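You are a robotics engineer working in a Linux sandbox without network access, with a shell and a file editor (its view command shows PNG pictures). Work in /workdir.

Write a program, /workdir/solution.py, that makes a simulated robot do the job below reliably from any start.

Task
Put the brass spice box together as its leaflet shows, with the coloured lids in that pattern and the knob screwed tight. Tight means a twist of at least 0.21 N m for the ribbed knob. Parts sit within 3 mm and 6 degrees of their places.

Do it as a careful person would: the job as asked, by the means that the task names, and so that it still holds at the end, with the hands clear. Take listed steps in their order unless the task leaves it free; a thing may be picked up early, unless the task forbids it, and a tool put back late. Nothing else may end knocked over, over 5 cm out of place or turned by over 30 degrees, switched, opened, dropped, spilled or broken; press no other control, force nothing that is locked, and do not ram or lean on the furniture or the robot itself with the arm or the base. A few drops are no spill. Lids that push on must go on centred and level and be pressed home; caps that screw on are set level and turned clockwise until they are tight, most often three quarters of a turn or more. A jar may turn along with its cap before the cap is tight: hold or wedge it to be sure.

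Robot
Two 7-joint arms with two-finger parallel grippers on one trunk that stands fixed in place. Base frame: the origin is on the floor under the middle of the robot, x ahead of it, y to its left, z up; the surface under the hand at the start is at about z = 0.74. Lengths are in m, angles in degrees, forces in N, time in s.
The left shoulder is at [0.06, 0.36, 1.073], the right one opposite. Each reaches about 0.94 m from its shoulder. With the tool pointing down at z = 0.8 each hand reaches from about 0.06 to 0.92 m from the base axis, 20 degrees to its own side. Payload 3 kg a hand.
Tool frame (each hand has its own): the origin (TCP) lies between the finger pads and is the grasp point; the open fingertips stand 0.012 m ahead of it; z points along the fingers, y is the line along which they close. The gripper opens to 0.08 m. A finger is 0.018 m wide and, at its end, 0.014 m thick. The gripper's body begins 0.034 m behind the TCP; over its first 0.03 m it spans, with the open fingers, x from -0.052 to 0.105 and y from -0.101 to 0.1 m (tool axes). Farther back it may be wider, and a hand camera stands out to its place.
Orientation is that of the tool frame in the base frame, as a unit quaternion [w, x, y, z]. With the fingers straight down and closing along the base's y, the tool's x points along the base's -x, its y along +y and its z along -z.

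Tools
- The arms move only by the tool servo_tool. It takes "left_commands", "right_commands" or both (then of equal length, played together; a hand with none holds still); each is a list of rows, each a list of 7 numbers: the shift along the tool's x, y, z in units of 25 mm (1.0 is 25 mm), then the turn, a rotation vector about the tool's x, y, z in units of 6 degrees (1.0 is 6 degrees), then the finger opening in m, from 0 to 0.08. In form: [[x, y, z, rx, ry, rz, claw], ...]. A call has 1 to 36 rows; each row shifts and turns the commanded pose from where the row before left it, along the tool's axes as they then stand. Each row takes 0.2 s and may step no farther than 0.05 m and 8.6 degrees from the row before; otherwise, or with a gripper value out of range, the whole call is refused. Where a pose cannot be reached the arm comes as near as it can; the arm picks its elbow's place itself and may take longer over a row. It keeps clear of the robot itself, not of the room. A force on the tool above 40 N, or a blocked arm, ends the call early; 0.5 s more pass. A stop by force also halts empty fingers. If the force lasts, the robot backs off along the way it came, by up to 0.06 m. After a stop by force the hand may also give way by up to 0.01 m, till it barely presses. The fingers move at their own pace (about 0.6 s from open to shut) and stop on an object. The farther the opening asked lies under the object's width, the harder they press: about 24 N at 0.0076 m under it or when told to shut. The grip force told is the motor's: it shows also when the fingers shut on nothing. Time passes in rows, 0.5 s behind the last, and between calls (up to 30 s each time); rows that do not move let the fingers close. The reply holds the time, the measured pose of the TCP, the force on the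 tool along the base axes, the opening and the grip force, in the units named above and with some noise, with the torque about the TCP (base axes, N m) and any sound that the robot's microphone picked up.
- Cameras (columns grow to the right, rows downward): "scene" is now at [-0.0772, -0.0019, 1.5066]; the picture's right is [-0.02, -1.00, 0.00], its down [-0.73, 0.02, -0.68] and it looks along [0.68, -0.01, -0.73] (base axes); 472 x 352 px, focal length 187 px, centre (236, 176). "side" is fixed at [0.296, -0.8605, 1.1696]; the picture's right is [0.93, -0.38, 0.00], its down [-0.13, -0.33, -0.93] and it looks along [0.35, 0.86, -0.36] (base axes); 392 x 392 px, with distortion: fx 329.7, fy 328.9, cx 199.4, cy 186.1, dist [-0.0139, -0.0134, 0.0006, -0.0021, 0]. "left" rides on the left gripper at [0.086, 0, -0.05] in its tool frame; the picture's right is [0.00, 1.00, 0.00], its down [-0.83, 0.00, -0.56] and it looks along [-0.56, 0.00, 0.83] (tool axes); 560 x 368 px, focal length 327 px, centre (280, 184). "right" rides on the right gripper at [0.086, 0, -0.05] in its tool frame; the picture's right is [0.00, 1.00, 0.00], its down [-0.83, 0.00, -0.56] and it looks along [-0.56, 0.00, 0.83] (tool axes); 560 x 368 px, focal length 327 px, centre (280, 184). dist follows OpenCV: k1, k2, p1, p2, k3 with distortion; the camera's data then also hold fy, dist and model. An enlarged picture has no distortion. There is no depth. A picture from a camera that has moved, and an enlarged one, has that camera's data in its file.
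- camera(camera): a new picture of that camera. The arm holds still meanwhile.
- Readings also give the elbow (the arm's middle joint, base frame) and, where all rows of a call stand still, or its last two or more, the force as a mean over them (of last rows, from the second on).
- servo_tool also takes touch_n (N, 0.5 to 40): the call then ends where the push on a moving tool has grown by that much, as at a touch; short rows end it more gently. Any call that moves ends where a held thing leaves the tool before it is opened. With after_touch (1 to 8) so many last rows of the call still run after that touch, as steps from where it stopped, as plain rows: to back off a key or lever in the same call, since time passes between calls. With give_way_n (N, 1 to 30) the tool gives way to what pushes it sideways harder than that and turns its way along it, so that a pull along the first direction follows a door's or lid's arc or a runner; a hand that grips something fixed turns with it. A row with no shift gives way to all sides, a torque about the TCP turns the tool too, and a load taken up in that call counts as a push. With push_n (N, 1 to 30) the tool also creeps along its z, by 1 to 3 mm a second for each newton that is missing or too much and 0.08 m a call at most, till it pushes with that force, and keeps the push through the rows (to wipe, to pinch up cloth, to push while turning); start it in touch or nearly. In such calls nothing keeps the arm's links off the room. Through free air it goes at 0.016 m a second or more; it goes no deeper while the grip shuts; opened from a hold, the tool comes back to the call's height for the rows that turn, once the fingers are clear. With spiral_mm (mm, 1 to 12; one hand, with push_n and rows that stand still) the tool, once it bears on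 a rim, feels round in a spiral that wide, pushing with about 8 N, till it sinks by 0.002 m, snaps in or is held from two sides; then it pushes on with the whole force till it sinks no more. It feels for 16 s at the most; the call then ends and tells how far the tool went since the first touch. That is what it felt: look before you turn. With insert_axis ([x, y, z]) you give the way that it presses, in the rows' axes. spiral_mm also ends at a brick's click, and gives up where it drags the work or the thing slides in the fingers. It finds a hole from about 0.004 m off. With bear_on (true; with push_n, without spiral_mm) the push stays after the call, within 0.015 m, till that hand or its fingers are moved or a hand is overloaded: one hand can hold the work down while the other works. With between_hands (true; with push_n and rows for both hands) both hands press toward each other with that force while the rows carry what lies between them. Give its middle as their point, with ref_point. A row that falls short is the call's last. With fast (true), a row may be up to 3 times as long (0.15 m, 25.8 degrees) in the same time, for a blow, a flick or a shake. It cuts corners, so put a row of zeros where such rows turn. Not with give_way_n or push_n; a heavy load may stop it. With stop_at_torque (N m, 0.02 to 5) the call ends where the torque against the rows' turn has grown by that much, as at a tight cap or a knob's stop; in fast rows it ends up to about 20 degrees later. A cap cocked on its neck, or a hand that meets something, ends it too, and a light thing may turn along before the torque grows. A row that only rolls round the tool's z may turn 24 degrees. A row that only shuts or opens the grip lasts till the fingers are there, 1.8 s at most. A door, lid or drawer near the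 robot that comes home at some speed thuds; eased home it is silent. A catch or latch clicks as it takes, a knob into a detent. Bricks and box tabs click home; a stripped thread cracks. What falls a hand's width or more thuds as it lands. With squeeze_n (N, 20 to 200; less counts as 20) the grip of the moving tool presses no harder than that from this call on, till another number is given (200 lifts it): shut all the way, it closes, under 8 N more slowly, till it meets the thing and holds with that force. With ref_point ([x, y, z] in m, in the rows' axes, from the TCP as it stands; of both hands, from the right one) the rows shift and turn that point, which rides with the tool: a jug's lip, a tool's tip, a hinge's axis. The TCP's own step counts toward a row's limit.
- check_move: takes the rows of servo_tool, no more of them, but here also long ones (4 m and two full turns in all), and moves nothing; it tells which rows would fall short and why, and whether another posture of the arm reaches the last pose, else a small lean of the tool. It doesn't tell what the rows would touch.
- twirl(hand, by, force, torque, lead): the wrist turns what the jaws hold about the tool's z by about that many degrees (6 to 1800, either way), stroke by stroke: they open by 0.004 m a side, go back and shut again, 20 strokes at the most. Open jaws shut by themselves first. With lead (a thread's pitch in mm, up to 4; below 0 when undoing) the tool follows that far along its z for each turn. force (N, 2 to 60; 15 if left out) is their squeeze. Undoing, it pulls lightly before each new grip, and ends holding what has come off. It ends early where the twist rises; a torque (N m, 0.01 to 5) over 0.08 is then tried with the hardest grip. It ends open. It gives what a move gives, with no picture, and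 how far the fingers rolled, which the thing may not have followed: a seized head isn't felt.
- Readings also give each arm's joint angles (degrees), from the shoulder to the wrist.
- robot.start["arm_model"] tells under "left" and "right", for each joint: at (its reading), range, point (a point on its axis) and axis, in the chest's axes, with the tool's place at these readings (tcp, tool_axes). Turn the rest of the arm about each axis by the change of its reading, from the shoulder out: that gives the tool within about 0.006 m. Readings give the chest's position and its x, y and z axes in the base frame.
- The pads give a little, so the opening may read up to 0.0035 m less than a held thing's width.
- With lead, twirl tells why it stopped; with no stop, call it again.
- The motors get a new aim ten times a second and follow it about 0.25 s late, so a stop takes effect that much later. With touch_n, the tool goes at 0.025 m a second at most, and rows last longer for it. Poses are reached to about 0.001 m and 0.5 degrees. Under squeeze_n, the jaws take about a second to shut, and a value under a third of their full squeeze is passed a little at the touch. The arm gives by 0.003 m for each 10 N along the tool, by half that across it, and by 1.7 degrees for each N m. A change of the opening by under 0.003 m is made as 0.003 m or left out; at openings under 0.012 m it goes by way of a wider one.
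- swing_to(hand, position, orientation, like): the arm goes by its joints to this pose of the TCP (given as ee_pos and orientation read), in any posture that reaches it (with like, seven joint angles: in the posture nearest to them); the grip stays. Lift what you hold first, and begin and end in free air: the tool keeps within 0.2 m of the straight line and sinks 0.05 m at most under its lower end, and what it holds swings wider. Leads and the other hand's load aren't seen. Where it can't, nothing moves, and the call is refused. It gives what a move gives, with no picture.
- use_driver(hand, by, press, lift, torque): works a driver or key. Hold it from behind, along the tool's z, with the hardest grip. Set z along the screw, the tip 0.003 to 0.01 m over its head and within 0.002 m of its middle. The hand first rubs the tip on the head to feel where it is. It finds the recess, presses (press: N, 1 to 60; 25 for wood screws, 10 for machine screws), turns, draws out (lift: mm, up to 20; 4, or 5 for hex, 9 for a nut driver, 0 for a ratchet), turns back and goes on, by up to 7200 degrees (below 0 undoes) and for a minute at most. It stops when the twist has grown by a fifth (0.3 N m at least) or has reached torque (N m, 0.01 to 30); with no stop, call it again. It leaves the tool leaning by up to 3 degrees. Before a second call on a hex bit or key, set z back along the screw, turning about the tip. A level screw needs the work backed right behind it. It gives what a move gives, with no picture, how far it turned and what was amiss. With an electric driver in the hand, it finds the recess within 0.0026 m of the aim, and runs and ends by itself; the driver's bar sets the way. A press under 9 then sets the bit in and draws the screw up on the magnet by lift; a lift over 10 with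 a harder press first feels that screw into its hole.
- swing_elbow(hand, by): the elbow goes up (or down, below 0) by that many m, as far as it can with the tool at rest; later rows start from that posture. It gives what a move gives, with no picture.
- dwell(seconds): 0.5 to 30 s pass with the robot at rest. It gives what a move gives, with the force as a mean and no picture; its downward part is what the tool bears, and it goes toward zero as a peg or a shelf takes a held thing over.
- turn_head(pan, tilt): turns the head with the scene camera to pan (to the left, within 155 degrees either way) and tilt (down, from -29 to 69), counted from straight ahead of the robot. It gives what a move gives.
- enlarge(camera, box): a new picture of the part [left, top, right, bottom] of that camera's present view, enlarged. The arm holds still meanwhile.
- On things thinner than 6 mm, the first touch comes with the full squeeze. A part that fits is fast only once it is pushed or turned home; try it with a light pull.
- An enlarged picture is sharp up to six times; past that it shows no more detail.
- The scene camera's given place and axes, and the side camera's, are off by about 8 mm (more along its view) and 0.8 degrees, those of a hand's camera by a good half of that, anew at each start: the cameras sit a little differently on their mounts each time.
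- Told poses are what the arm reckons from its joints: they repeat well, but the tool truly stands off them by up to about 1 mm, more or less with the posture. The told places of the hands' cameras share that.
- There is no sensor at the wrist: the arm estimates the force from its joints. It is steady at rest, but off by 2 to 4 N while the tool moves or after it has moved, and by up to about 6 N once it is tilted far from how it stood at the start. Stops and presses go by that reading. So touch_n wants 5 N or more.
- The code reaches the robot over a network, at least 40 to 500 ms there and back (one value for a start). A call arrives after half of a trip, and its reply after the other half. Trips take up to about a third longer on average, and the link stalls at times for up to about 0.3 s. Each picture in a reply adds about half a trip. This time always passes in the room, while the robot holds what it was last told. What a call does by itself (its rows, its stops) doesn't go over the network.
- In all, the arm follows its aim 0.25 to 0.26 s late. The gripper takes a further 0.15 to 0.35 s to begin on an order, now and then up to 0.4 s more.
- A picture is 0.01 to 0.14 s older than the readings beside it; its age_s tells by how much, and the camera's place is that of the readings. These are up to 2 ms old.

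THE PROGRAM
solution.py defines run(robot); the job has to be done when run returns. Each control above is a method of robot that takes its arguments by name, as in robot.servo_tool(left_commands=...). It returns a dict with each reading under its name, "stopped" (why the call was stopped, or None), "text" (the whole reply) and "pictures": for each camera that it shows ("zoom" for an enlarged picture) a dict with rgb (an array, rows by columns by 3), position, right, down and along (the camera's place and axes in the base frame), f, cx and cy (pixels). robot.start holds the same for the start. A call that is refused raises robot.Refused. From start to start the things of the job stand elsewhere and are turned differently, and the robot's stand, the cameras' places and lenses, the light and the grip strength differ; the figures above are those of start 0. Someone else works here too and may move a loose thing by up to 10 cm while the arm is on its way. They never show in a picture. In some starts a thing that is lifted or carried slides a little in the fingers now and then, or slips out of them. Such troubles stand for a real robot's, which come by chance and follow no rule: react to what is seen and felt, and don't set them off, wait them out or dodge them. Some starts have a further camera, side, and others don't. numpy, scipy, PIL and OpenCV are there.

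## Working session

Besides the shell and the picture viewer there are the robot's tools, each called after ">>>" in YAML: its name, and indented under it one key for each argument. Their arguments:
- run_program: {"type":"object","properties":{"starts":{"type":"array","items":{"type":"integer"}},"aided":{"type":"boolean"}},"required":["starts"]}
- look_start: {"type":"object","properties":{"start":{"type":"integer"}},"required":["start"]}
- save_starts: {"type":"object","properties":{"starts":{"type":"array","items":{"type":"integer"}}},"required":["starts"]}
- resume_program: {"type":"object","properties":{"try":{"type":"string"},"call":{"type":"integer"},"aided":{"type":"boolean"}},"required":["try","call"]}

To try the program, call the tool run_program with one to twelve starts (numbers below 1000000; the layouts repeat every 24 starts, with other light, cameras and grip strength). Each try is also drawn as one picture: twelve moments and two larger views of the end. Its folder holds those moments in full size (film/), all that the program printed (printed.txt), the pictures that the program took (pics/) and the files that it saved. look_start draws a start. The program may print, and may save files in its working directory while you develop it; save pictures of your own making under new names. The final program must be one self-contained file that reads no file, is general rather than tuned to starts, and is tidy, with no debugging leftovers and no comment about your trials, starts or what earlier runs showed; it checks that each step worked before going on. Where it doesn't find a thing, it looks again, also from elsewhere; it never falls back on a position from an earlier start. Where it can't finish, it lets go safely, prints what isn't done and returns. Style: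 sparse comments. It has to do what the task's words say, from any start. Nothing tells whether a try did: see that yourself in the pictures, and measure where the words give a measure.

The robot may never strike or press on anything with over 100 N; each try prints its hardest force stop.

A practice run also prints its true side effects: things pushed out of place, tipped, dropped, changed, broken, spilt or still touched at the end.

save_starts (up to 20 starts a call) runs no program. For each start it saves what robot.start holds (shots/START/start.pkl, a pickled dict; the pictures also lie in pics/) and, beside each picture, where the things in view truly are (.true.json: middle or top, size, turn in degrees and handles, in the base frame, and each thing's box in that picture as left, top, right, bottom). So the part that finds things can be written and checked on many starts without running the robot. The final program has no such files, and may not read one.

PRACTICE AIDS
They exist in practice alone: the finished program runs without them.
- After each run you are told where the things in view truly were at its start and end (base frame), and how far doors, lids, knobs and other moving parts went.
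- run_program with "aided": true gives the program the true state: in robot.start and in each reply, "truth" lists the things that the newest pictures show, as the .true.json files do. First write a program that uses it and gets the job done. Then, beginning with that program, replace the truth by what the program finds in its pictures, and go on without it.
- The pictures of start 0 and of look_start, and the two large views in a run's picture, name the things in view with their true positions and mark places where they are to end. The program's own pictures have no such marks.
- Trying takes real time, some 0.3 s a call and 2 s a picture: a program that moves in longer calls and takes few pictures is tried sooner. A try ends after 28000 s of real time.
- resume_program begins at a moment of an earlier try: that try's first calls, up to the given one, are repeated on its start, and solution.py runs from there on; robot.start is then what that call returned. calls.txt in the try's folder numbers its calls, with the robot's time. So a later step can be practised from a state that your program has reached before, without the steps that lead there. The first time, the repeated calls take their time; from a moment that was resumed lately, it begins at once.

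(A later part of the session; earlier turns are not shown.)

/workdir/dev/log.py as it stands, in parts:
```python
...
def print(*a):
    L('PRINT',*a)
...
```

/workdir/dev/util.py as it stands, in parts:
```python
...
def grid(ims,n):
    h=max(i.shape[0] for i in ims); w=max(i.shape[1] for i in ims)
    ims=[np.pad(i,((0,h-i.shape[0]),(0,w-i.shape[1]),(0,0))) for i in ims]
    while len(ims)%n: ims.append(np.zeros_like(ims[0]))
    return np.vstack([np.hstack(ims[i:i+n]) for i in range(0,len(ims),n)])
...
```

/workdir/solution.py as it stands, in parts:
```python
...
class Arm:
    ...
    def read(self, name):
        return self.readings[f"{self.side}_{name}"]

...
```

```bash
cd /workdir; ls runs/033_start115/pics/*.png | sed 's/.*\///' | sort -n | tail -110 | tr '\n' ' '; echo; grep -n "camera" runs/033_start115/calls.txt | tail -100 | tr '\n' ';' | cut -c1-3000; cat dev/util.py | head -40
```

```text
428_right.png 436_right.png 440_right.png 444_right.png 449_right.png 453_right.png 462_right.png 468_left.png 471_left.png 474_left.png 479_left.png 486_left.png 490_left.png 493_left.png 496_left.png 501_left.png 504_left.png 507_left.png 511_left.png 518_left.png 522_left.png 526_left.png 533_left.png 541_right.png 544_right.png 547_right.png 552_left.png 555_left.png 559_left.png 563_left.png 567_left.png 573_left.png 577_left.png 584_left.png 589_left.png 593_left.png 597_left.png 606_right.png 609_right.png 612_right.png 617_left.png 620_left.png 624_left.png 628_left.png 634_right.png 637_right.png 640_right.png 646_left.png 649_left.png 652_left.png 655_left.png 659_left.png 662_left.png 666_left.png 675_left.png 685_right.png 688_right.png 691_right.png 697_left.png 700_left.png 703_left.png 707_left.png 713_right.png 716_right.png 719_right.png 726_left.png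 729_left.png 732_left.png 738_right.png 745_right.png 748_right.png 751_right.png 756_left.png 759_left.png 762_left.png 766_left.png 769_left.png 772_left.png 776_left.png 789_right.png 792_right.png 796_right.png 802_left.png 805_left.png 808_left.png 812_left.png 818_right.png 821_right.png 824_right.png 830_left.png 833_left.png 836_left.png 839_left.png 843_left.png 846_left.png 850_left.png 859_left.png 868_right.png 871_right.png 874_right.png 881_left.png 884_left.png 887_left.png 891_left.png 895_left.png 901_left.png 905_left.png 930_left.png 939_left.png 1031_left.png 
431:431 642.7 s camera;438:438 653.5 s camera;442:442 660.0 s camera;445:445 664.5 s camera;448:448 669.1 s camera;452:452 677.6 s camera;455:455 680.9 s camera;458:458 686.0 s camera;462:462 691.0 s camera;469:469 702.2 s camera;473:473 707.2 s camera;477:477 712.1 s camera;483:483 719.9 s camera;491:491 732.2 s camera;494:494 735.1 s camera;497:497 738.8 s camera;502:502 745.2 s camera;505:505 748.1 s camera;508:508 751.8 s camera;512:512 758.6 s camera;516:516 763.5 s camera;522:522 771.3 s camera;526:526 776.2 s camera;533:533 786.5 s camera;537:537 791.9 s camera;541:541 796.7 s camera;545:545 803.1 s camera;554:554 815.6 s camera;557:557 818.6 s camera;560:560 822.3 s camera;565:565 828.0 s camera;568:568 830.9 s camera;571:571 834.4 s camera;575:575 840.9 s camera;581:581 850.2 s camera;584:584 853.1 s camera;587:587 856.7 s camera;593:593 865.3 s camera;596:596 868.2 s camera;599:599 871.9 s camera;602:602 876.6 s camera;605:605 881.1 s camera;608:608 885.7 s camera;612:612 896.8 s camera;621:621 915.1 s camera;630:630 931.5 s camera;633:633 934.5 s camera;636:636 938.0 s camera;642:642 946.2 s camera;645:645 949.1 s camera;648:648 952.8 s camera;652:652 958.7 s camera;658:658 967.8 s camera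;661:661 970.7 s camera;664:664 974.3 s camera;670:670 982.6 s camera;673:673 985.6 s camera;676:676 989.3 s camera;682:682 1001.1 s camera;689:689 1010.6 s camera;692:692 1013.5 s camera;695:695 1017.1 s camera;700:700 1022.7 s camera;703:703 1025.6 s camera;706:706 1029.2 s camera;709:709 1033.8 s camera;712:712 1038.3 s camera;715:715 1042.9 s camera;719:719 1057.1 s camera;732:732 1078.2 s camera;735:735 1081.1 s camera;738:738 1084.8 s camera;744:744 1092.8 s camera;747:747 1095.8 s camera;750:750 1099.5 s camera;754:754 1105.7 s camera;760:760 1114.8 s camera;763:763 1117.7 s camera;766:766 1121.4 s camera;772:772 1129.4 s camera;775:775 1132.4 s camera;778:778 1136.1 s camera;781:781 1140.3 s camera;784:784 1144.8 s camera;787:787 1149.4 s camera;791:791 1158.9 s camera;800:800 1174.0 s camera;809:809 1192.8 s camera;812:812 1195.7 s camera;815:815 1199.3 s camera;821:821 1208.0 s camera;824:824 1210.9 s camera;827:827 1214.6 s camera;831:831 1220.7 s camera;835:835 1225.4 s camera;841:841 1233.8 s camera;845:845 1238.7 s camera;869:869 1282.6 s camera;878:878 1298.4 s camera;968:968 1477.9 s camera;
import pickle, numpy as np, cv2, json
def load(s): return pickle.load(open(f'/workdir/shots/{s}/start.pkl','rb'))
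def truth(s):
    seen={}
    for c in load(s)['pictures']:
        for t in json.load(open(f'/workdir/shots/{s}/pics/000_{c}.true.json'))['things']:
            seen[(t['name'],tuple(t['centre']))]=t
    return list(seen.values())
def proj(p,X):
    d=np.asarray(X,float)-p['position']; z=d@p['along']
    return np.stack([p['cx']+p['f']*(d@p['right'])/z,p['cy']+p['f']*(d@p['down'])/z],-1)
def ray(p,u,v):
    return p['along']+(u-p['cx'])/p['f']*p['right']+(v-p['cy'])/p['f']*p['down']
def onz(p,u,v,z):
    r=ray(p,u,v); return p['position']+r*(z-p['position'][2])/r[2]
def ortho(p,z,x0,x1,y0,y1,res):
    xs=np.arange(x1,x0,-res); ys=np.arange(y1,y0,-res)
    X=np.stack([*np.meshgrid(xs,ys,indexing='ij'),np.full((len(xs),len(ys)),z)],-1)
    uv=proj(p,X).astype(np.float32)-0.5
    return cv2.remap(p['rgb'],uv[...,0],uv[...,1],cv2.INTER_CUBIC)
def save(n,im): cv2.imwrite(f'/workdir/view/{n}.png',np.ascontiguousarray(im[:,:,::-1]))
def grid(ims,n):
    h=max(i.shape[0] for i in ims); w=max(i.shape[1] for i in ims)
    ims=[np.pad(i,((0,h-i.shape[0]),(0,w-i.shape[1]),(0,0))) for i in ims]
    while len(ims)%n: ims.append(np.zeros_like(ims[0]))
    return np.vstack([np.hstack(ims[i:i+n]) for i in range(0,len(ims),n)])
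import glob
SETS={int(d.split('start')[-1]):d for d in sorted(glob.glob('/workdir/runs/00[67]_start*'))}
def pic(s,n): return pickle.load(open(f'{SETS[s]}/{n}.pkl','rb'))
```

```bash
cd /workdir/dev; python - <<'E'
import cv2,numpy as np
from util import grid
N=['628_left','655_left','659_left','666_left','675_left','707_left','738_right','766_left','776_left','812_left','839_left','859_left']
ims=[]
for n in N:
    im=cv2.imread(f'/workdir/runs/033_start115/pics/{n}.png'); im=cv2.resize(im,None,fx=0.75,fy=0.75)
    cv2.putText(im,n,(5,20),0,0.6,(0,255,255),2); ims.append(im)
cv2.imwrite('/workdir/view/a.png',grid(ims,3))
E
```

```text
(no output)
```

View /workdir/view/a.png

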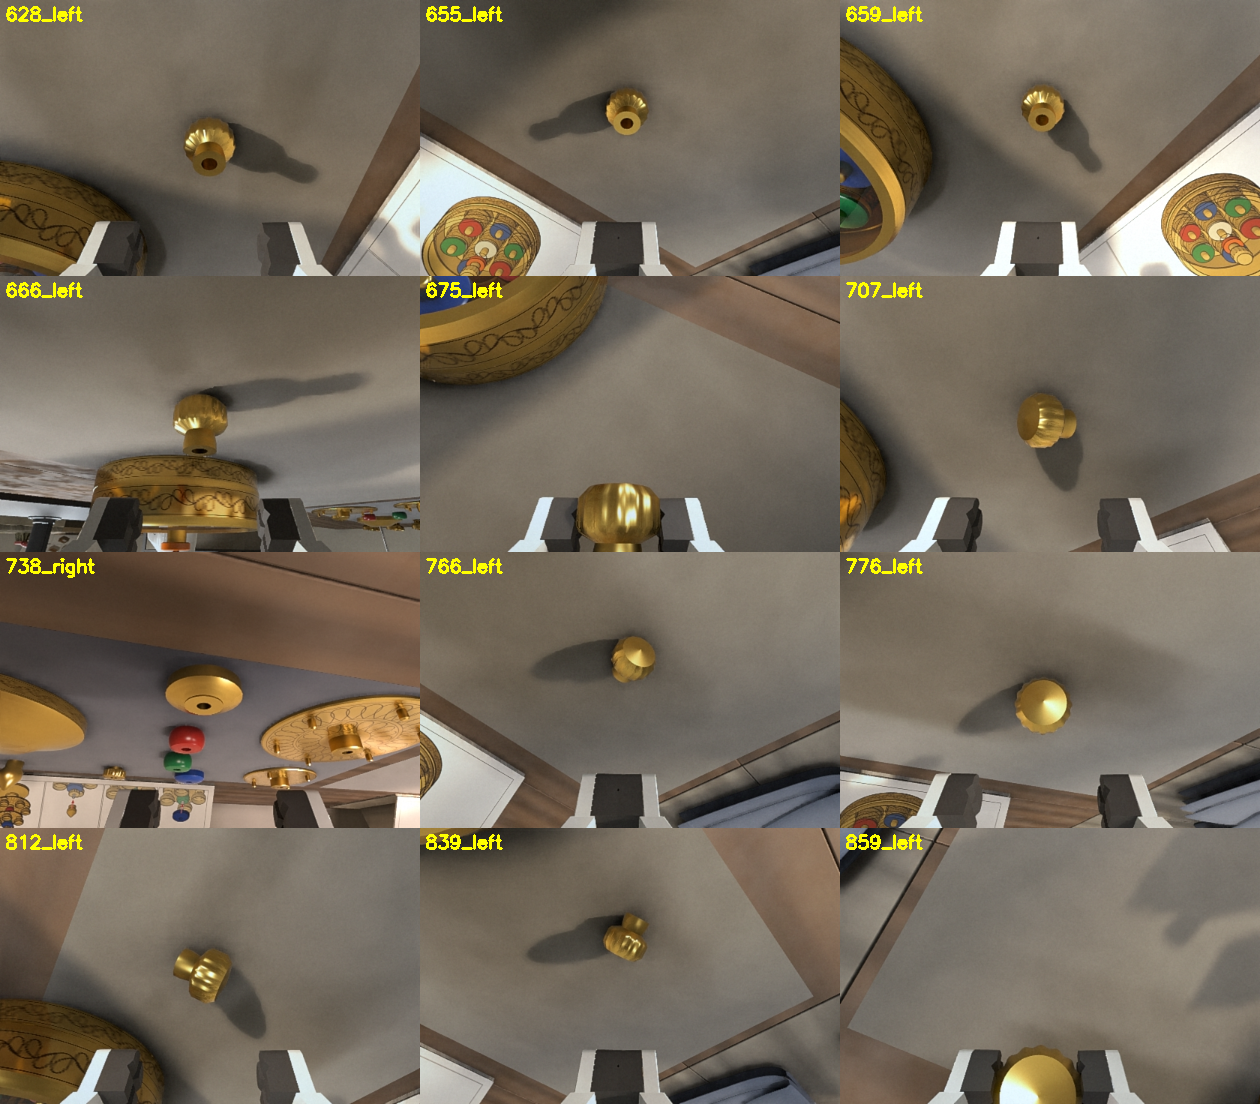

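```bash
cd /workdir; cat dev/src/00_head.py dev/src/50_arm.py
```

```text
"""Assembles the brass spice box after its leaflet."""
import itertools
from collections import Counter
from contextlib import suppress
from dataclasses import dataclass, replace
from functools import cached_property

import cv2
import numpy as np
from scipy.ndimage import minimum_filter1d
from scipy.optimize import least_squares
from scipy.spatial.transform import Rotation

TABLE = 0.74
WORKSPACE = ((0.22, -0.58), (1.02, 0.58))
FINGERTIP = 0.012
DOWN = np.diag([-1.0, 1.0, -1.0])

SEAT_PITCH = 0.056
SEAT_TOP = 0.011
TIN_FLOOR = 0.004
TIN_SHOULDER = 0.022
GLASS_TOP = 0.0386
BOSS_TOP = 0.051
STUD_TOP = 0.068


@dataclass(frozen=True)
class Shape:
    """A turned part. Its profile is (radius, height), edges (radius, height, arc), walls (radius, foot, top)."""
    profile: tuple
    edges: tuple = ()
    walls: tuple = ()
    grip_width: float = 0.0
    grip_height: float = 0.0

    @cached_property
    def radius(self):
        return max(radius for radius, _ in self.profile)

    @property
    def height(self):
        return self.profile[-1][1]

    @property
    def waist(self):
        return np.mean([height for radius, height in self.profile if radius == self.radius])

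    def depth(self, height, lean):
        """How far the part hangs below a point of its axis when it leans."""
        cos, sin = unit(lean)
        return max(radius * abs(sin) + (height - z) * cos for radius, z in self.profile)


STUD = ((0.011, GLASS_TOP), (0.011, BOSS_TOP), (0.0046, BOSS_TOP), (0.0046, STUD_TOP))
SHAPES = {
    "tin": Shape(((0.097, 0.0), (0.097, 0.031)),
                 ((0.089, 0.031, "all"), (0.091, 0.031, "all"), (0.0925, 0.0285, "all"), (0.0965, 0.0235, "all"),
                  (0.0965, 0.001, "near"), (0.089, TIN_FLOOR, "far"))),
    "seat": Shape(((0.0245, 0.0), (0.0245, SEAT_TOP)),
                  ((0.023, SEAT_TOP, "near"), (0.0216, 0.0096, "far"), (0.0245, SEAT_TOP, "all"),
                   (0.0216, TIN_FLOOR, "far"), (0.0245, TIN_FLOOR, "near"))),
    "cup": Shape(((0.021, 0.0), (0.021, 0.034)),
                 ((0.021, 0.034, "all"), (0.0186, 0.034, "all"), (0.021, 0.0008, "near")),
                 ((0.021, 0.002, 0.032),), 0.042, 0.021),
    "lid": Shape(((0.018, 0.0), (0.018, 0.0055), (0.021, 0.0055), (0.021, 0.0088), (0.0063, 0.0098), (0.0063, 0.020)),
                 ((0.0209, 0.0088, "far"), (0.0207, 0.0058, "near"), (0.0059, 0.0197, "far"), (0.0059, 0.010, "near"),
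                  (0.0176, 0.0002, "under")), ((0.0063, 0.012, 0.018),), 0.0125, 0.012),
    "cover": Shape(((0.0975, 0.0), (0.0975, GLASS_TOP), *STUD),
                   ((0.0852, GLASS_TOP, "all"), (0.094, GLASS_TOP, "all"), (0.0968, 0.0015, "near"),
                    (0.0966, 0.032, "near"), (0.011, BOSS_TOP, "all"), (0.011, GLASS_TOP, "near")),
                   ((0.011, 0.041, 0.050),), 0.022, 0.0405),
    "stud": Shape(STUD, ((0.011, BOSS_TOP, "all"), (0.011, GLASS_TOP, "near"), (0.003, STUD_TOP, "far")),
                  ((0.011, 0.041, 0.050), (0.0038, 0.053, 0.066))),
    "washer": Shape(((0.0166, 0.0), (0.0166, 0.007)),
                    ((0.0166, 0.0063, "all"), (0.0166, 0.0, "near"), (0.0045, 0.007, "all"), (0.0045, 0.0, "under")),
                    (), 0.033, 0.002),
    "knob": Shape(((0.009, 0.0), (0.009, 0.010), (0.012, 0.010), (0.0155, 0.016), (0.0155, 0.023), (0.012, 0.028)),
                  ((0.012, 0.028, "all"), (0.009, 0.0, "near"), (0.012, 0.010, "under")),
                  ((0.0153, 0.016, 0.023), (0.0089, 0.001, 0.008)), 0.031, 0.011),
    "post": Shape(((0.009, 0.0), (0.009, 0.008))),
}
SHAPES["rim"] = SHAPES["tin"]
SHAPES["band"] = Shape(SHAPES["cup"].profile, tuple((0.021, z / 1000, "front") for z in range(19, 30)))
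LID_COLOURS = ("white", "red", "green", "blue")


def unit(angle):
    a = np.radians(angle)
    return np.stack([np.cos(a), np.sin(a)], -1)


def heading(vector):
    return np.degrees(np.arctan2(vector[1], vector[0]))


def wrap(angle, period=360):
    return (angle + period / 2) % period - period / 2


def gap(a, b):
    return float(np.hypot(a[0] - b[0], a[1] - b[1]))


def ramp(value, low, high):
    return np.clip((value - low) / (high - low), 0, 1)


def pose(position, yaw=0.0, lean=(0.0, 0.0)):
    """Position, yaw, and the lean of the downward axis toward x and y (degrees)."""
    return np.array([*position, yaw, *lean], float)


def turn_of(p):
    lean = Rotation.from_rotvec([p[5], -p[4], 0], degrees=True)
    return (lean * Rotation.from_euler("z", p[3], degrees=True)).as_matrix()


def tool_axes(p):
    return turn_of(p) @ DOWN


def pose_from(position, turn, near_yaw):
    down = -turn[:, 2]
    sideways = np.hypot(down[0], down[1])
    lean = down[:2] / max(sideways, 1e-9) * np.degrees(np.arctan2(sideways, -down[2]))
    yaw = heading((turn_of(pose(position, 0, lean)).T @ turn)[:, 0])
    return pose(position, near_yaw + wrap(yaw - near_yaw), lean)


def placed(points, p):
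    return p[:3] + points @ turn_of(p).T


def shifted(p, shift):
    return p + np.r_[shift, np.zeros(6 - len(shift))]


def raised(p, height):
    return shifted(p, (0, 0, height))


def backed(p, distance):
    return shifted(p, -distance * tool_axes(p)[:, 2])


def turned(p, angle):
    return shifted(p, (0, 0, 0, angle))


def ring(radius, height, count=24):
    return np.c_[radius * unit(np.arange(count) * 360 / count), np.full(count, height)]


def box_corners(xs, ys, zs):
    return np.stack(np.meshgrid(xs, ys, zs, indexing="ij"), -1).reshape(-1, 3).astype(float)


@dataclass(eq=False)
class Part:
    """A part of the kit; its pose is that of the middle of its foot."""
    kind: str
    colour: str
    pose: np.ndarray
    score: float = 0.0
    contents: tuple = ()
    odd_width: float = 0.0

    @property
    def shape(self):
        return SHAPES[self.kind]

    @property
    def grip_width(self):
        return self.odd_width or self.shape.grip_width

    @property
    def xy(self):
        return self.pose[:2]

    @property
    def lean(self):
        return np.hypot(*self.pose[4:])

    def on_axis(self, height):
        return placed(np.array([0, 0, height]), self.pose)

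    @property
    def middle(self):
        return self.on_axis(self.shape.height / 2)

    @property
    def lowest(self):
        return self.pose[2] - self.shape.depth(0, self.lean)

    def leaning(self, yaw):
        """The lean in the upright plane with this heading."""
        down = tool_axes(self.pose)[:, 2]
        return heading((-down[2], down[:2] @ unit(yaw)))

    def __str__(self):
        return self.kind if self.colour == "brass" else f"{self.colour} {self.kind}"

    def moved(self, new_pose):
        return replace(self, pose=np.array(new_pose, float))

    def at(self, xy):
        return self.moved([*xy, *self.pose[2:]])

    def holding(self, inner):
        """A part given in this one's frame, as it stands in the base frame."""
        return inner.moved(pose(placed(inner.pose[:3], self.pose), self.pose[3]))

    def outermost(self):
        """The ring that stands out when looking at the tin: its own rim or its cover."""
        covers = [self.holding(inner) for inner in self.contents if inner.kind == "cover"]
        return covers[0] if covers else Part("rim", "brass", self.pose)


SEATS = np.vstack([[0, 0], SEAT_PITCH * unit(np.arange(6) * 60)])


class Mishap(Exception):
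    """Something did not go as planned."""


def path_through(poses, step, turn=8.4):
    path = [poses[0]]
    for goal in poses[1:]:
        change = goal - path[-1]
        count = int(max(np.linalg.norm(change[:3]) / step, (abs(change[3]) + np.hypot(*change[4:])) / turn)) + 1
        path += list(path[-1] + change * np.arange(1, count + 1)[:, None] / count)
    return path


def frame_of(p):
    return np.vstack([np.c_[turn_of(p), p[:3]], [0, 0, 0, 1]])


def pose_of(frame, near_yaw):
    return pose_from(frame[:3, 3], frame[:3, :3], near_yaw)


class Grip:
    """How a part sits between the fingers."""

    def __init__(self, part, tool):
        self.part = part
        self.frame = np.linalg.inv(frame_of(tool)) @ frame_of(pose(part.pose[:3], tool[3], part.pose[4:]))
        self.seeming = None

    def part_at(self, tool):
        return self.part.moved(pose_of(frame_of(tool) @ self.frame, tool[3]))

    def tool_for(self, foot, yaw):
        return pose_of(frame_of(pose(foot, yaw)) @ np.linalg.inv(self.frame), yaw)

    def points(self):
        """The part's underside in the tool's axes."""
        return (self.frame[:3, 3] + disc(self.part.shape.radius, 0) @ self.frame[:3, :3].T) @ DOWN

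    def remember(self, picture):
        """Notes how the part looks in this grip, so that only changes count later."""
        seen = fit_held(picture, self.part_at(picture.tool))
        self.seeming = np.linalg.inv(frame_of(picture.tool)) @ frame_of(seen.pose) if seen.score > 0.5 else self.frame

    def follow(self, picture):
        """Takes up a slide or a swing in the fingers that is larger than the noise of the fit."""
        if self.seeming is None:
            return
        tool = frame_of(picture.tool)
        expected = pose_of(tool @ self.seeming, picture.tool[3])
        seen = fit_held(picture, self.part.moved(expected))
        change = seen.pose - expected
        swung = np.hypot(*change[:2]) > 0.003 or np.hypot(*change[4:]) > 7
        if seen.score > 0.4 and (swung or abs(change[2]) > 0.002):
            change *= [swung, swung, 1, 0, swung, swung]
            seeming = np.linalg.inv(tool) @ frame_of(expected + change)
            self.frame, self.seeming = seeming @ np.linalg.inv(self.seeming) @ self.frame, seeming


class Arm:
    FLANGE, WRIST_OFFSET, STRETCH = 0.207, 0.088, 0.7194
    ROLL_RANGE = (-194, 104)

    def __init__(self, robot, side, readings):
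        self.robot, self.side, self.readings = robot, side, readings
        self.sign = 1 if side == "left" else -1
        self.shoulder = np.array([0.06, 0.36 * self.sign, 1.073])
        self.parking = pose((0.4, 0.45 * self.sign, 1.05))
        self.posture, self.claw = list(self.read("joint angles")), min(self.read("opening"), 0.08)
        self.mount, self.tint = np.zeros(6), None
        self.grip = self.gripped_at = self.gripped_from = None

    def read(self, name):
        return self.readings[f"{self.side}_{name}"]

    def call(self, name, **arguments):
        try:
            reply = getattr(self.robot, name)(**arguments)
        except self.robot.Refused as refusal:
            self.readings.update(self.robot.dwell(seconds=0.5))
            raise Mishap(f"the robot refused a call: {refusal}") from refusal
        self.readings.update(reply)
        return reply

    @property
    def pose(self):
        w, x, y, z = self.read("orientation")
        position = np.array(self.read("ee_pos"))
        near_yaw = self.bearing(position) + self.sign * self.read("joint angles")[6]
        return pose_from(position, Rotation.from_quat([x, y, z, w]).as_matrix() @ DOWN, near_yaw)

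    @property
    def torque(self):
        """The torque on the tool about the upright."""
        return self.read("wrist_torque")[2]

    def points(self):
        hand = hand_points(self.read("opening"))
        return np.vstack([hand, self.grip.points()]) if self.grip else hand

    def bearing(self, p):
        return heading(p[:2] - self.shoulder[:2])

    def wrist(self, p):
        """The pose of the wrist, which hangs low when the hand is tilted outward."""
        along = tool_axes(p)[:, 2]
        flange = p[:3] - self.FLANGE * along
        outward = np.cross(along, np.cross(flange - self.shoulder, along))
        return pose(flange - self.WRIST_OFFSET * outward / np.linalg.norm(outward), self.bearing(p))

    def slack(self, p):
        """How much farther the arm could stretch from this pose."""
        return self.STRETCH - np.linalg.norm(self.wrist(p)[:3] - self.shoulder)

    def roll(self, p):
        """About where the last joint stands at this pose."""
        outward = (p[:3] - self.shoulder) @ turn_of(p)
        plain = p[3] - self.bearing(p)
        return self.sign * (plain + wrap(-heading(outward) - plain))

    def yaws(self, p, spacing):
        low, high = sorted(self.bearing(p) + self.sign * np.array(self.ROLL_RANGE))
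        return np.arange(low - 30, high + 30, spacing)

    def reaches(self, p, slack=0.01):
        return self.slack(p) > slack and self.ROLL_RANGE[0] < self.roll(p) < self.ROLL_RANGE[1]

    def rows(self, path):
        rows = []
        for start, end in zip(path, path[1:]):
            axes = tool_axes(start)
            turn = Rotation.from_matrix(axes.T @ tool_axes(end)).as_rotvec(degrees=True)
            rows.append(np.r_[(end - start)[:3] @ axes / 0.025, turn / 6, self.claw].tolist())
        return rows

    def can_pass(self, poses):
        rows = self.rows(path_through([self.pose, *poses], 0.12, 25))
        commands = {f"{self.side}_commands": rows}
        return len(rows) <= 36 and "fall short" not in self.call("check_move", **commands)["text"]

    def play(self, rows, **options):
        """Returns why the arm stopped, if it did."""
        stopped = None
        while rows and not stopped:
            stopped = self.call("servo_tool", **{f"{self.side}_commands": rows[:36]}, **options)["stopped"]
            rows = rows[36:]
        if self.grip and ("left the tool" in (stopped or "") or self.read("opening") < 0.6 * self.grip.part.grip_width):
            part, self.grip = self.grip.part, None
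            raise Mishap(f"the {part} slipped out of the fingers")
        return stopped

    def move(self, *poses, step=0.04, **options):
        return self.play(self.rows(path_through([self.pose, *poses, poses[-1]], step)), **options)

    def go(self, *poses, step=0.04):
        stopped = self.move(*poses, step=step)
        if stopped or self.miss(poses[-1]) > 0.012:
            raise Mishap(f"the {self.side} arm fell short: {stopped}")

    def swing_home(self):
        x, y, z, w = Rotation.from_matrix(tool_axes(self.parking)).as_quat().tolist()
        self.call("swing_to", hand=self.side, position=self.parking[:3].tolist(), orientation=[w, x, y, z],
                  like=self.posture)

    def miss(self, goal):
        """The distance to a pose, with a degree counted as a millimetre."""
        return np.linalg.norm((goal - self.pose) / POSE_UNITS) / 1000

    def settle(self, goal, within=0.0005):
        for _ in range(3):
            if self.miss(goal) > within:
                self.go(goal, step=0.015)

    def feel(self, goal, force=7):
        """Moves slowly to the goal or to a touch, and returns how far it stays off."""
        for touch in (force, force + 3):
            if not self.move(goal, step=0.004, touch_n=touch) or np.linalg.norm((goal - self.pose)[:3]) < 0.003:
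                break
        return np.linalg.norm((goal - self.pose)[:3])

    def still(self, count, **options):
        return self.play([[0.0] * 6 + [self.claw]] * count, **options)

    def press_down(self, force, count, **options):
        self.still(count, push_n=force, insert_axis=(-tool_axes(self.pose)[2]).tolist(), **options)

    def twist(self, angle, step, lead=0.0, **options):
        """Rolls the hand, clockwise as seen from above, after a small step ahead."""
        count = int(abs(angle) / step) + 1
        rows = [[0, 0, lead / 0.025, 0, 0, 0]] + [[0, 0, 0, 0, 0, angle / count / 6]] * count + [[0] * 6]
        return self.play([[*map(float, row), self.claw] for row in rows], **options)

    def set_claw(self, opening, **options):
        if opening != self.claw:
            self.claw, self.grip = opening, None
            self.still(2, **options)

    def close_on(self, part, **options):
        self.gripped_at, self.gripped_from = self.pose, self.claw
        self.set_claw(0.0, **options)
        if abs(self.read("opening") + 0.0015 - part.grip_width) > 0.0035:
            raise Mishap(f"the fingers did not close on the {part}")

    def look(self):
        shot = self.call("camera", camera=self.side)["pictures"][self.side]
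        picture = Picture(shot, self.pose, self.read("opening"), self.mount, self.tint)
        self.tint = picture.tint
        return picture
```

```bash
cd /workdir; grep -n "#" solution.py; grep -n "open(\|pickle\|truth\|imwrite\|import " solution.py; python - <<'E'
import ast,re
src=open('/workdir/solution.py').read()
t=ast.parse(src)
names=[]
for n in ast.walk(t):
    if isinstance(n,(ast.FunctionDef,ast.ClassDef)): names.append(n.name)
for n in t.body:
    if isinstance(n,ast.Assign):
        for x in ast.walk(n.targets[0]):
            if isinstance(x,ast.Name): names.append(x.id)
    if isinstance(n,(ast.Import,ast.ImportFrom)):
        names+= [a.asname or a.name for a in n.names]
print([n for n in set(names) if len(re.findall(r'\b'+re.escape(n)+r'\b',src))<2])
for n in ast.walk(t):
    if isinstance(n,(ast.FunctionDef,ast.ClassDef,ast.Module)):
        d=ast.get_docstring(n)
        if d: print('-',d.replace('\n',' '))
E
```

```text
484:        # The upper edge of a lid's rim can pass for the lower edge of a lid that lies farther off.
1722:                # The hand springs back from a stop and loosens the knob, so the last strokes go without one.
2:import itertools
3:from collections import Counter
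4:from contextlib import suppress
5:from dataclasses import dataclass, replace
6:from functools import cached_property
8:import cv2
9:import numpy as np
10:from scipy.ndimage import minimum_filter1d
11:from scipy.optimize import least_squares
12:from scipy.spatial.transform import Rotation
['__str__']
- Assembles the brass spice box after its leaflet.
- A turned part. Its profile is (radius, height), edges (radius, height, arc), walls (radius, foot, top).
- Position, yaw, and the lean of the downward axis toward x and y (degrees).
- A part of the kit; its pose is that of the middle of its foot.
- A hand camera's picture, with the camera's mounting error taken out.
- Points and tangents of a shape's edges as seen from eye, all in the shape's own frame.
- Whether an upright cylinder stands between the points and the eye.
- Whether a solid part hides points of its own, all in the part's frame.
- Shifts a part over a grid to where its edges lie best on the picture's.
- Model points paired with the picture's edges.
- Fits the part to the pictures' edges; its score becomes the share of its outline that is borne out.
- The first fit, unless another one is clearly better.
- The height is fitted too, as the arm's reckoning of it is off by a few millimetres at long reach.
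- Finds the tin by its rim, and then which way its seats lie.
- Fits a part between the fingers, where it may have slid along the pads or swung about the line of closing.
- A leaflet on its stand: its foot runs from the right corner to the left one, and it leans back.
- The mean strength of a colour at the points, over the pictures that show them.
- Looks for long straight lines where paper meets the table.
- The lids' colours in the leaflet's view from above, anticlockwise from the right, or None.
- Rings that tell a part: (colour, radius, height on the near side, height on the far side, weight).
- How much the picture looks like the part at each of the feet, and how much of the part it would show.
- The places within a rectangle that look most like the part, best first.
- Posts that stand for whatever coloured things are left in the pictures.
- For each of eight directions, how clear an edge lies nearby that no known part accounts for.
- The part as it is, and leaning by a step to each of six sides.
- How strongly the pictures show fine dark lines on the band next to a cup's mouth.
- Searches for a part in any attitude, with its lowest point level with one of the spots.
- The places on the table where a coloured patch stands out the most.
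- Fits the camera's mount and one pose of the tin to all pictures, beginning from one pose per picture.
- Solves for a camera's mounting error from pictures of the tin taken from several sides.
- Points on the faces of a box.
- The height of the lowest point of the hand's body.
- A part as upright tubes: (x, y, inner radius, outer radius, top).
- For each pose of the tool, the least distance (up to 0.03 m) from its points to the parts and leaflets.
- Something did not go as planned.
- How a part sits between the fingers.
- The parts in the leaflet's order, each at its place in the tin's frame.
- Whether a thing is just a post that stands for this part.
- What is known of the things on the table.
- How far the fingers reach below the TCP.
- The fingers close along a level line; a tilted hand takes the part with the low corner of its pads.
- Ways to hold a fallen part: the width, the point between the pads, and whether they close along its axis.
- The part and the tool after the hand has tilted as far as it can to turn the part upright.
- The poses that touch nothing, those with more room and less cost first.
- Turns the knob and goes back open. Returns why the hand stopped, and the twist that letting go released.
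- How far the part hangs below a point of its axis when it leans.
- The lean in the upright plane with this heading.
- A part given in this one's frame, as it stands in the base frame.
- The ring that stands out when looking at the tin: its own rim or its cover.
- Takes what lies behind a convex body out of the picture.
- From the table and mats that fill a wide view.
- Rows: backward, leftward, upward.
- The part's underside in the tool's axes.
- Notes how the part looks in this grip, so that only changes count later.
- Takes up a slide or a swing in the fingers that is larger than the noise of the fit.
- The torque on the tool about the upright.
- The pose of the wrist, which hangs low when the hand is tilted outward.
- How much farther the arm could stretch from this pose.
- About where the last joint stands at this pose.
- Returns why the arm stopped, if it did.
- The distance to a pose, with a degree counted as a millimetre.
- Moves slowly to the goal or to a touch, and returns how far it stays off.
- Rolls the hand, clockwise as seen from above, after a small step ahead.
- One of each sort of part that is neither fitted nor seen to stand on the table.
- Makes sure of the tin's pose, and finds it again if it was moved.
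- Whether something that is not of this kit stood here from the beginning.
- Finds the parts that still lie on the table.
- How far a disc sticks out of the stretch of table on which the kit was laid out.
- Gives the things that were ruled out another chance.
- Sets of spots on which a fallen part may lie: on the table, in the tin, or on the cover's glass.
- Takes note of a part that stands on the table after all, or that fell right into its place.
- For each pose, how far the hand's points and the forearm stay from the things and the table.  The forearm hangs lower when the hand leans toward the arm's own side.
- A tilted hand reaches farther, and the arm's model errs on the safe side for it.
- Grasps on a fallen part; those that can turn it nearest to upright come first.
- Poses of the tool that set a held part in its place.
- How far off the middle of the pads to hold a part, so that the fingers fit beside its place; or None.
- Ways to go on: fit a part directly, or else bring one nearer, or else clear what is in its way.  A part at the edge of reach is taken off the middle, so that one finger draws it in as the jaws close.
- Poses of the tool that set a held part down, well apart from other things and near enough for a receiver.
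- Clear ways from the hand's pose to the goal, the low and direct ones first.
- Heads for the first goal in reach. Of the poses that lead up to it, the hand stops at the first.
- Looks at the tin from four sides, to learn its pose and how the hand's camera is mounted.
- From above the part, closes in on it, grips it and lifts it.
- Stands the held part on a free spot, or else puts it back.
- Where the held part's foot has to go, measured on what it is to rest on.
- Lowers the held part into its place, and returns the tool's pose there.
- Makes sure that all lids still sit on their cups before they are covered.
- Lays the shut fingers on the cover's rim from the arm's own side, and keeps pressing.
- Turns the knob till it is tight, and returns the twist that it bore.
- Where the knob belongs when it is screwed home, measured on the cover.
- Pictures of a spot from three sides.
- Searches for a part that was not seen standing, and tells whether it had to be moved.
- Lifts a fallen part. Its grip is reckoned as if the part stood once the hand has turned it.
- Puts down what is held and takes both hands up and away.
```

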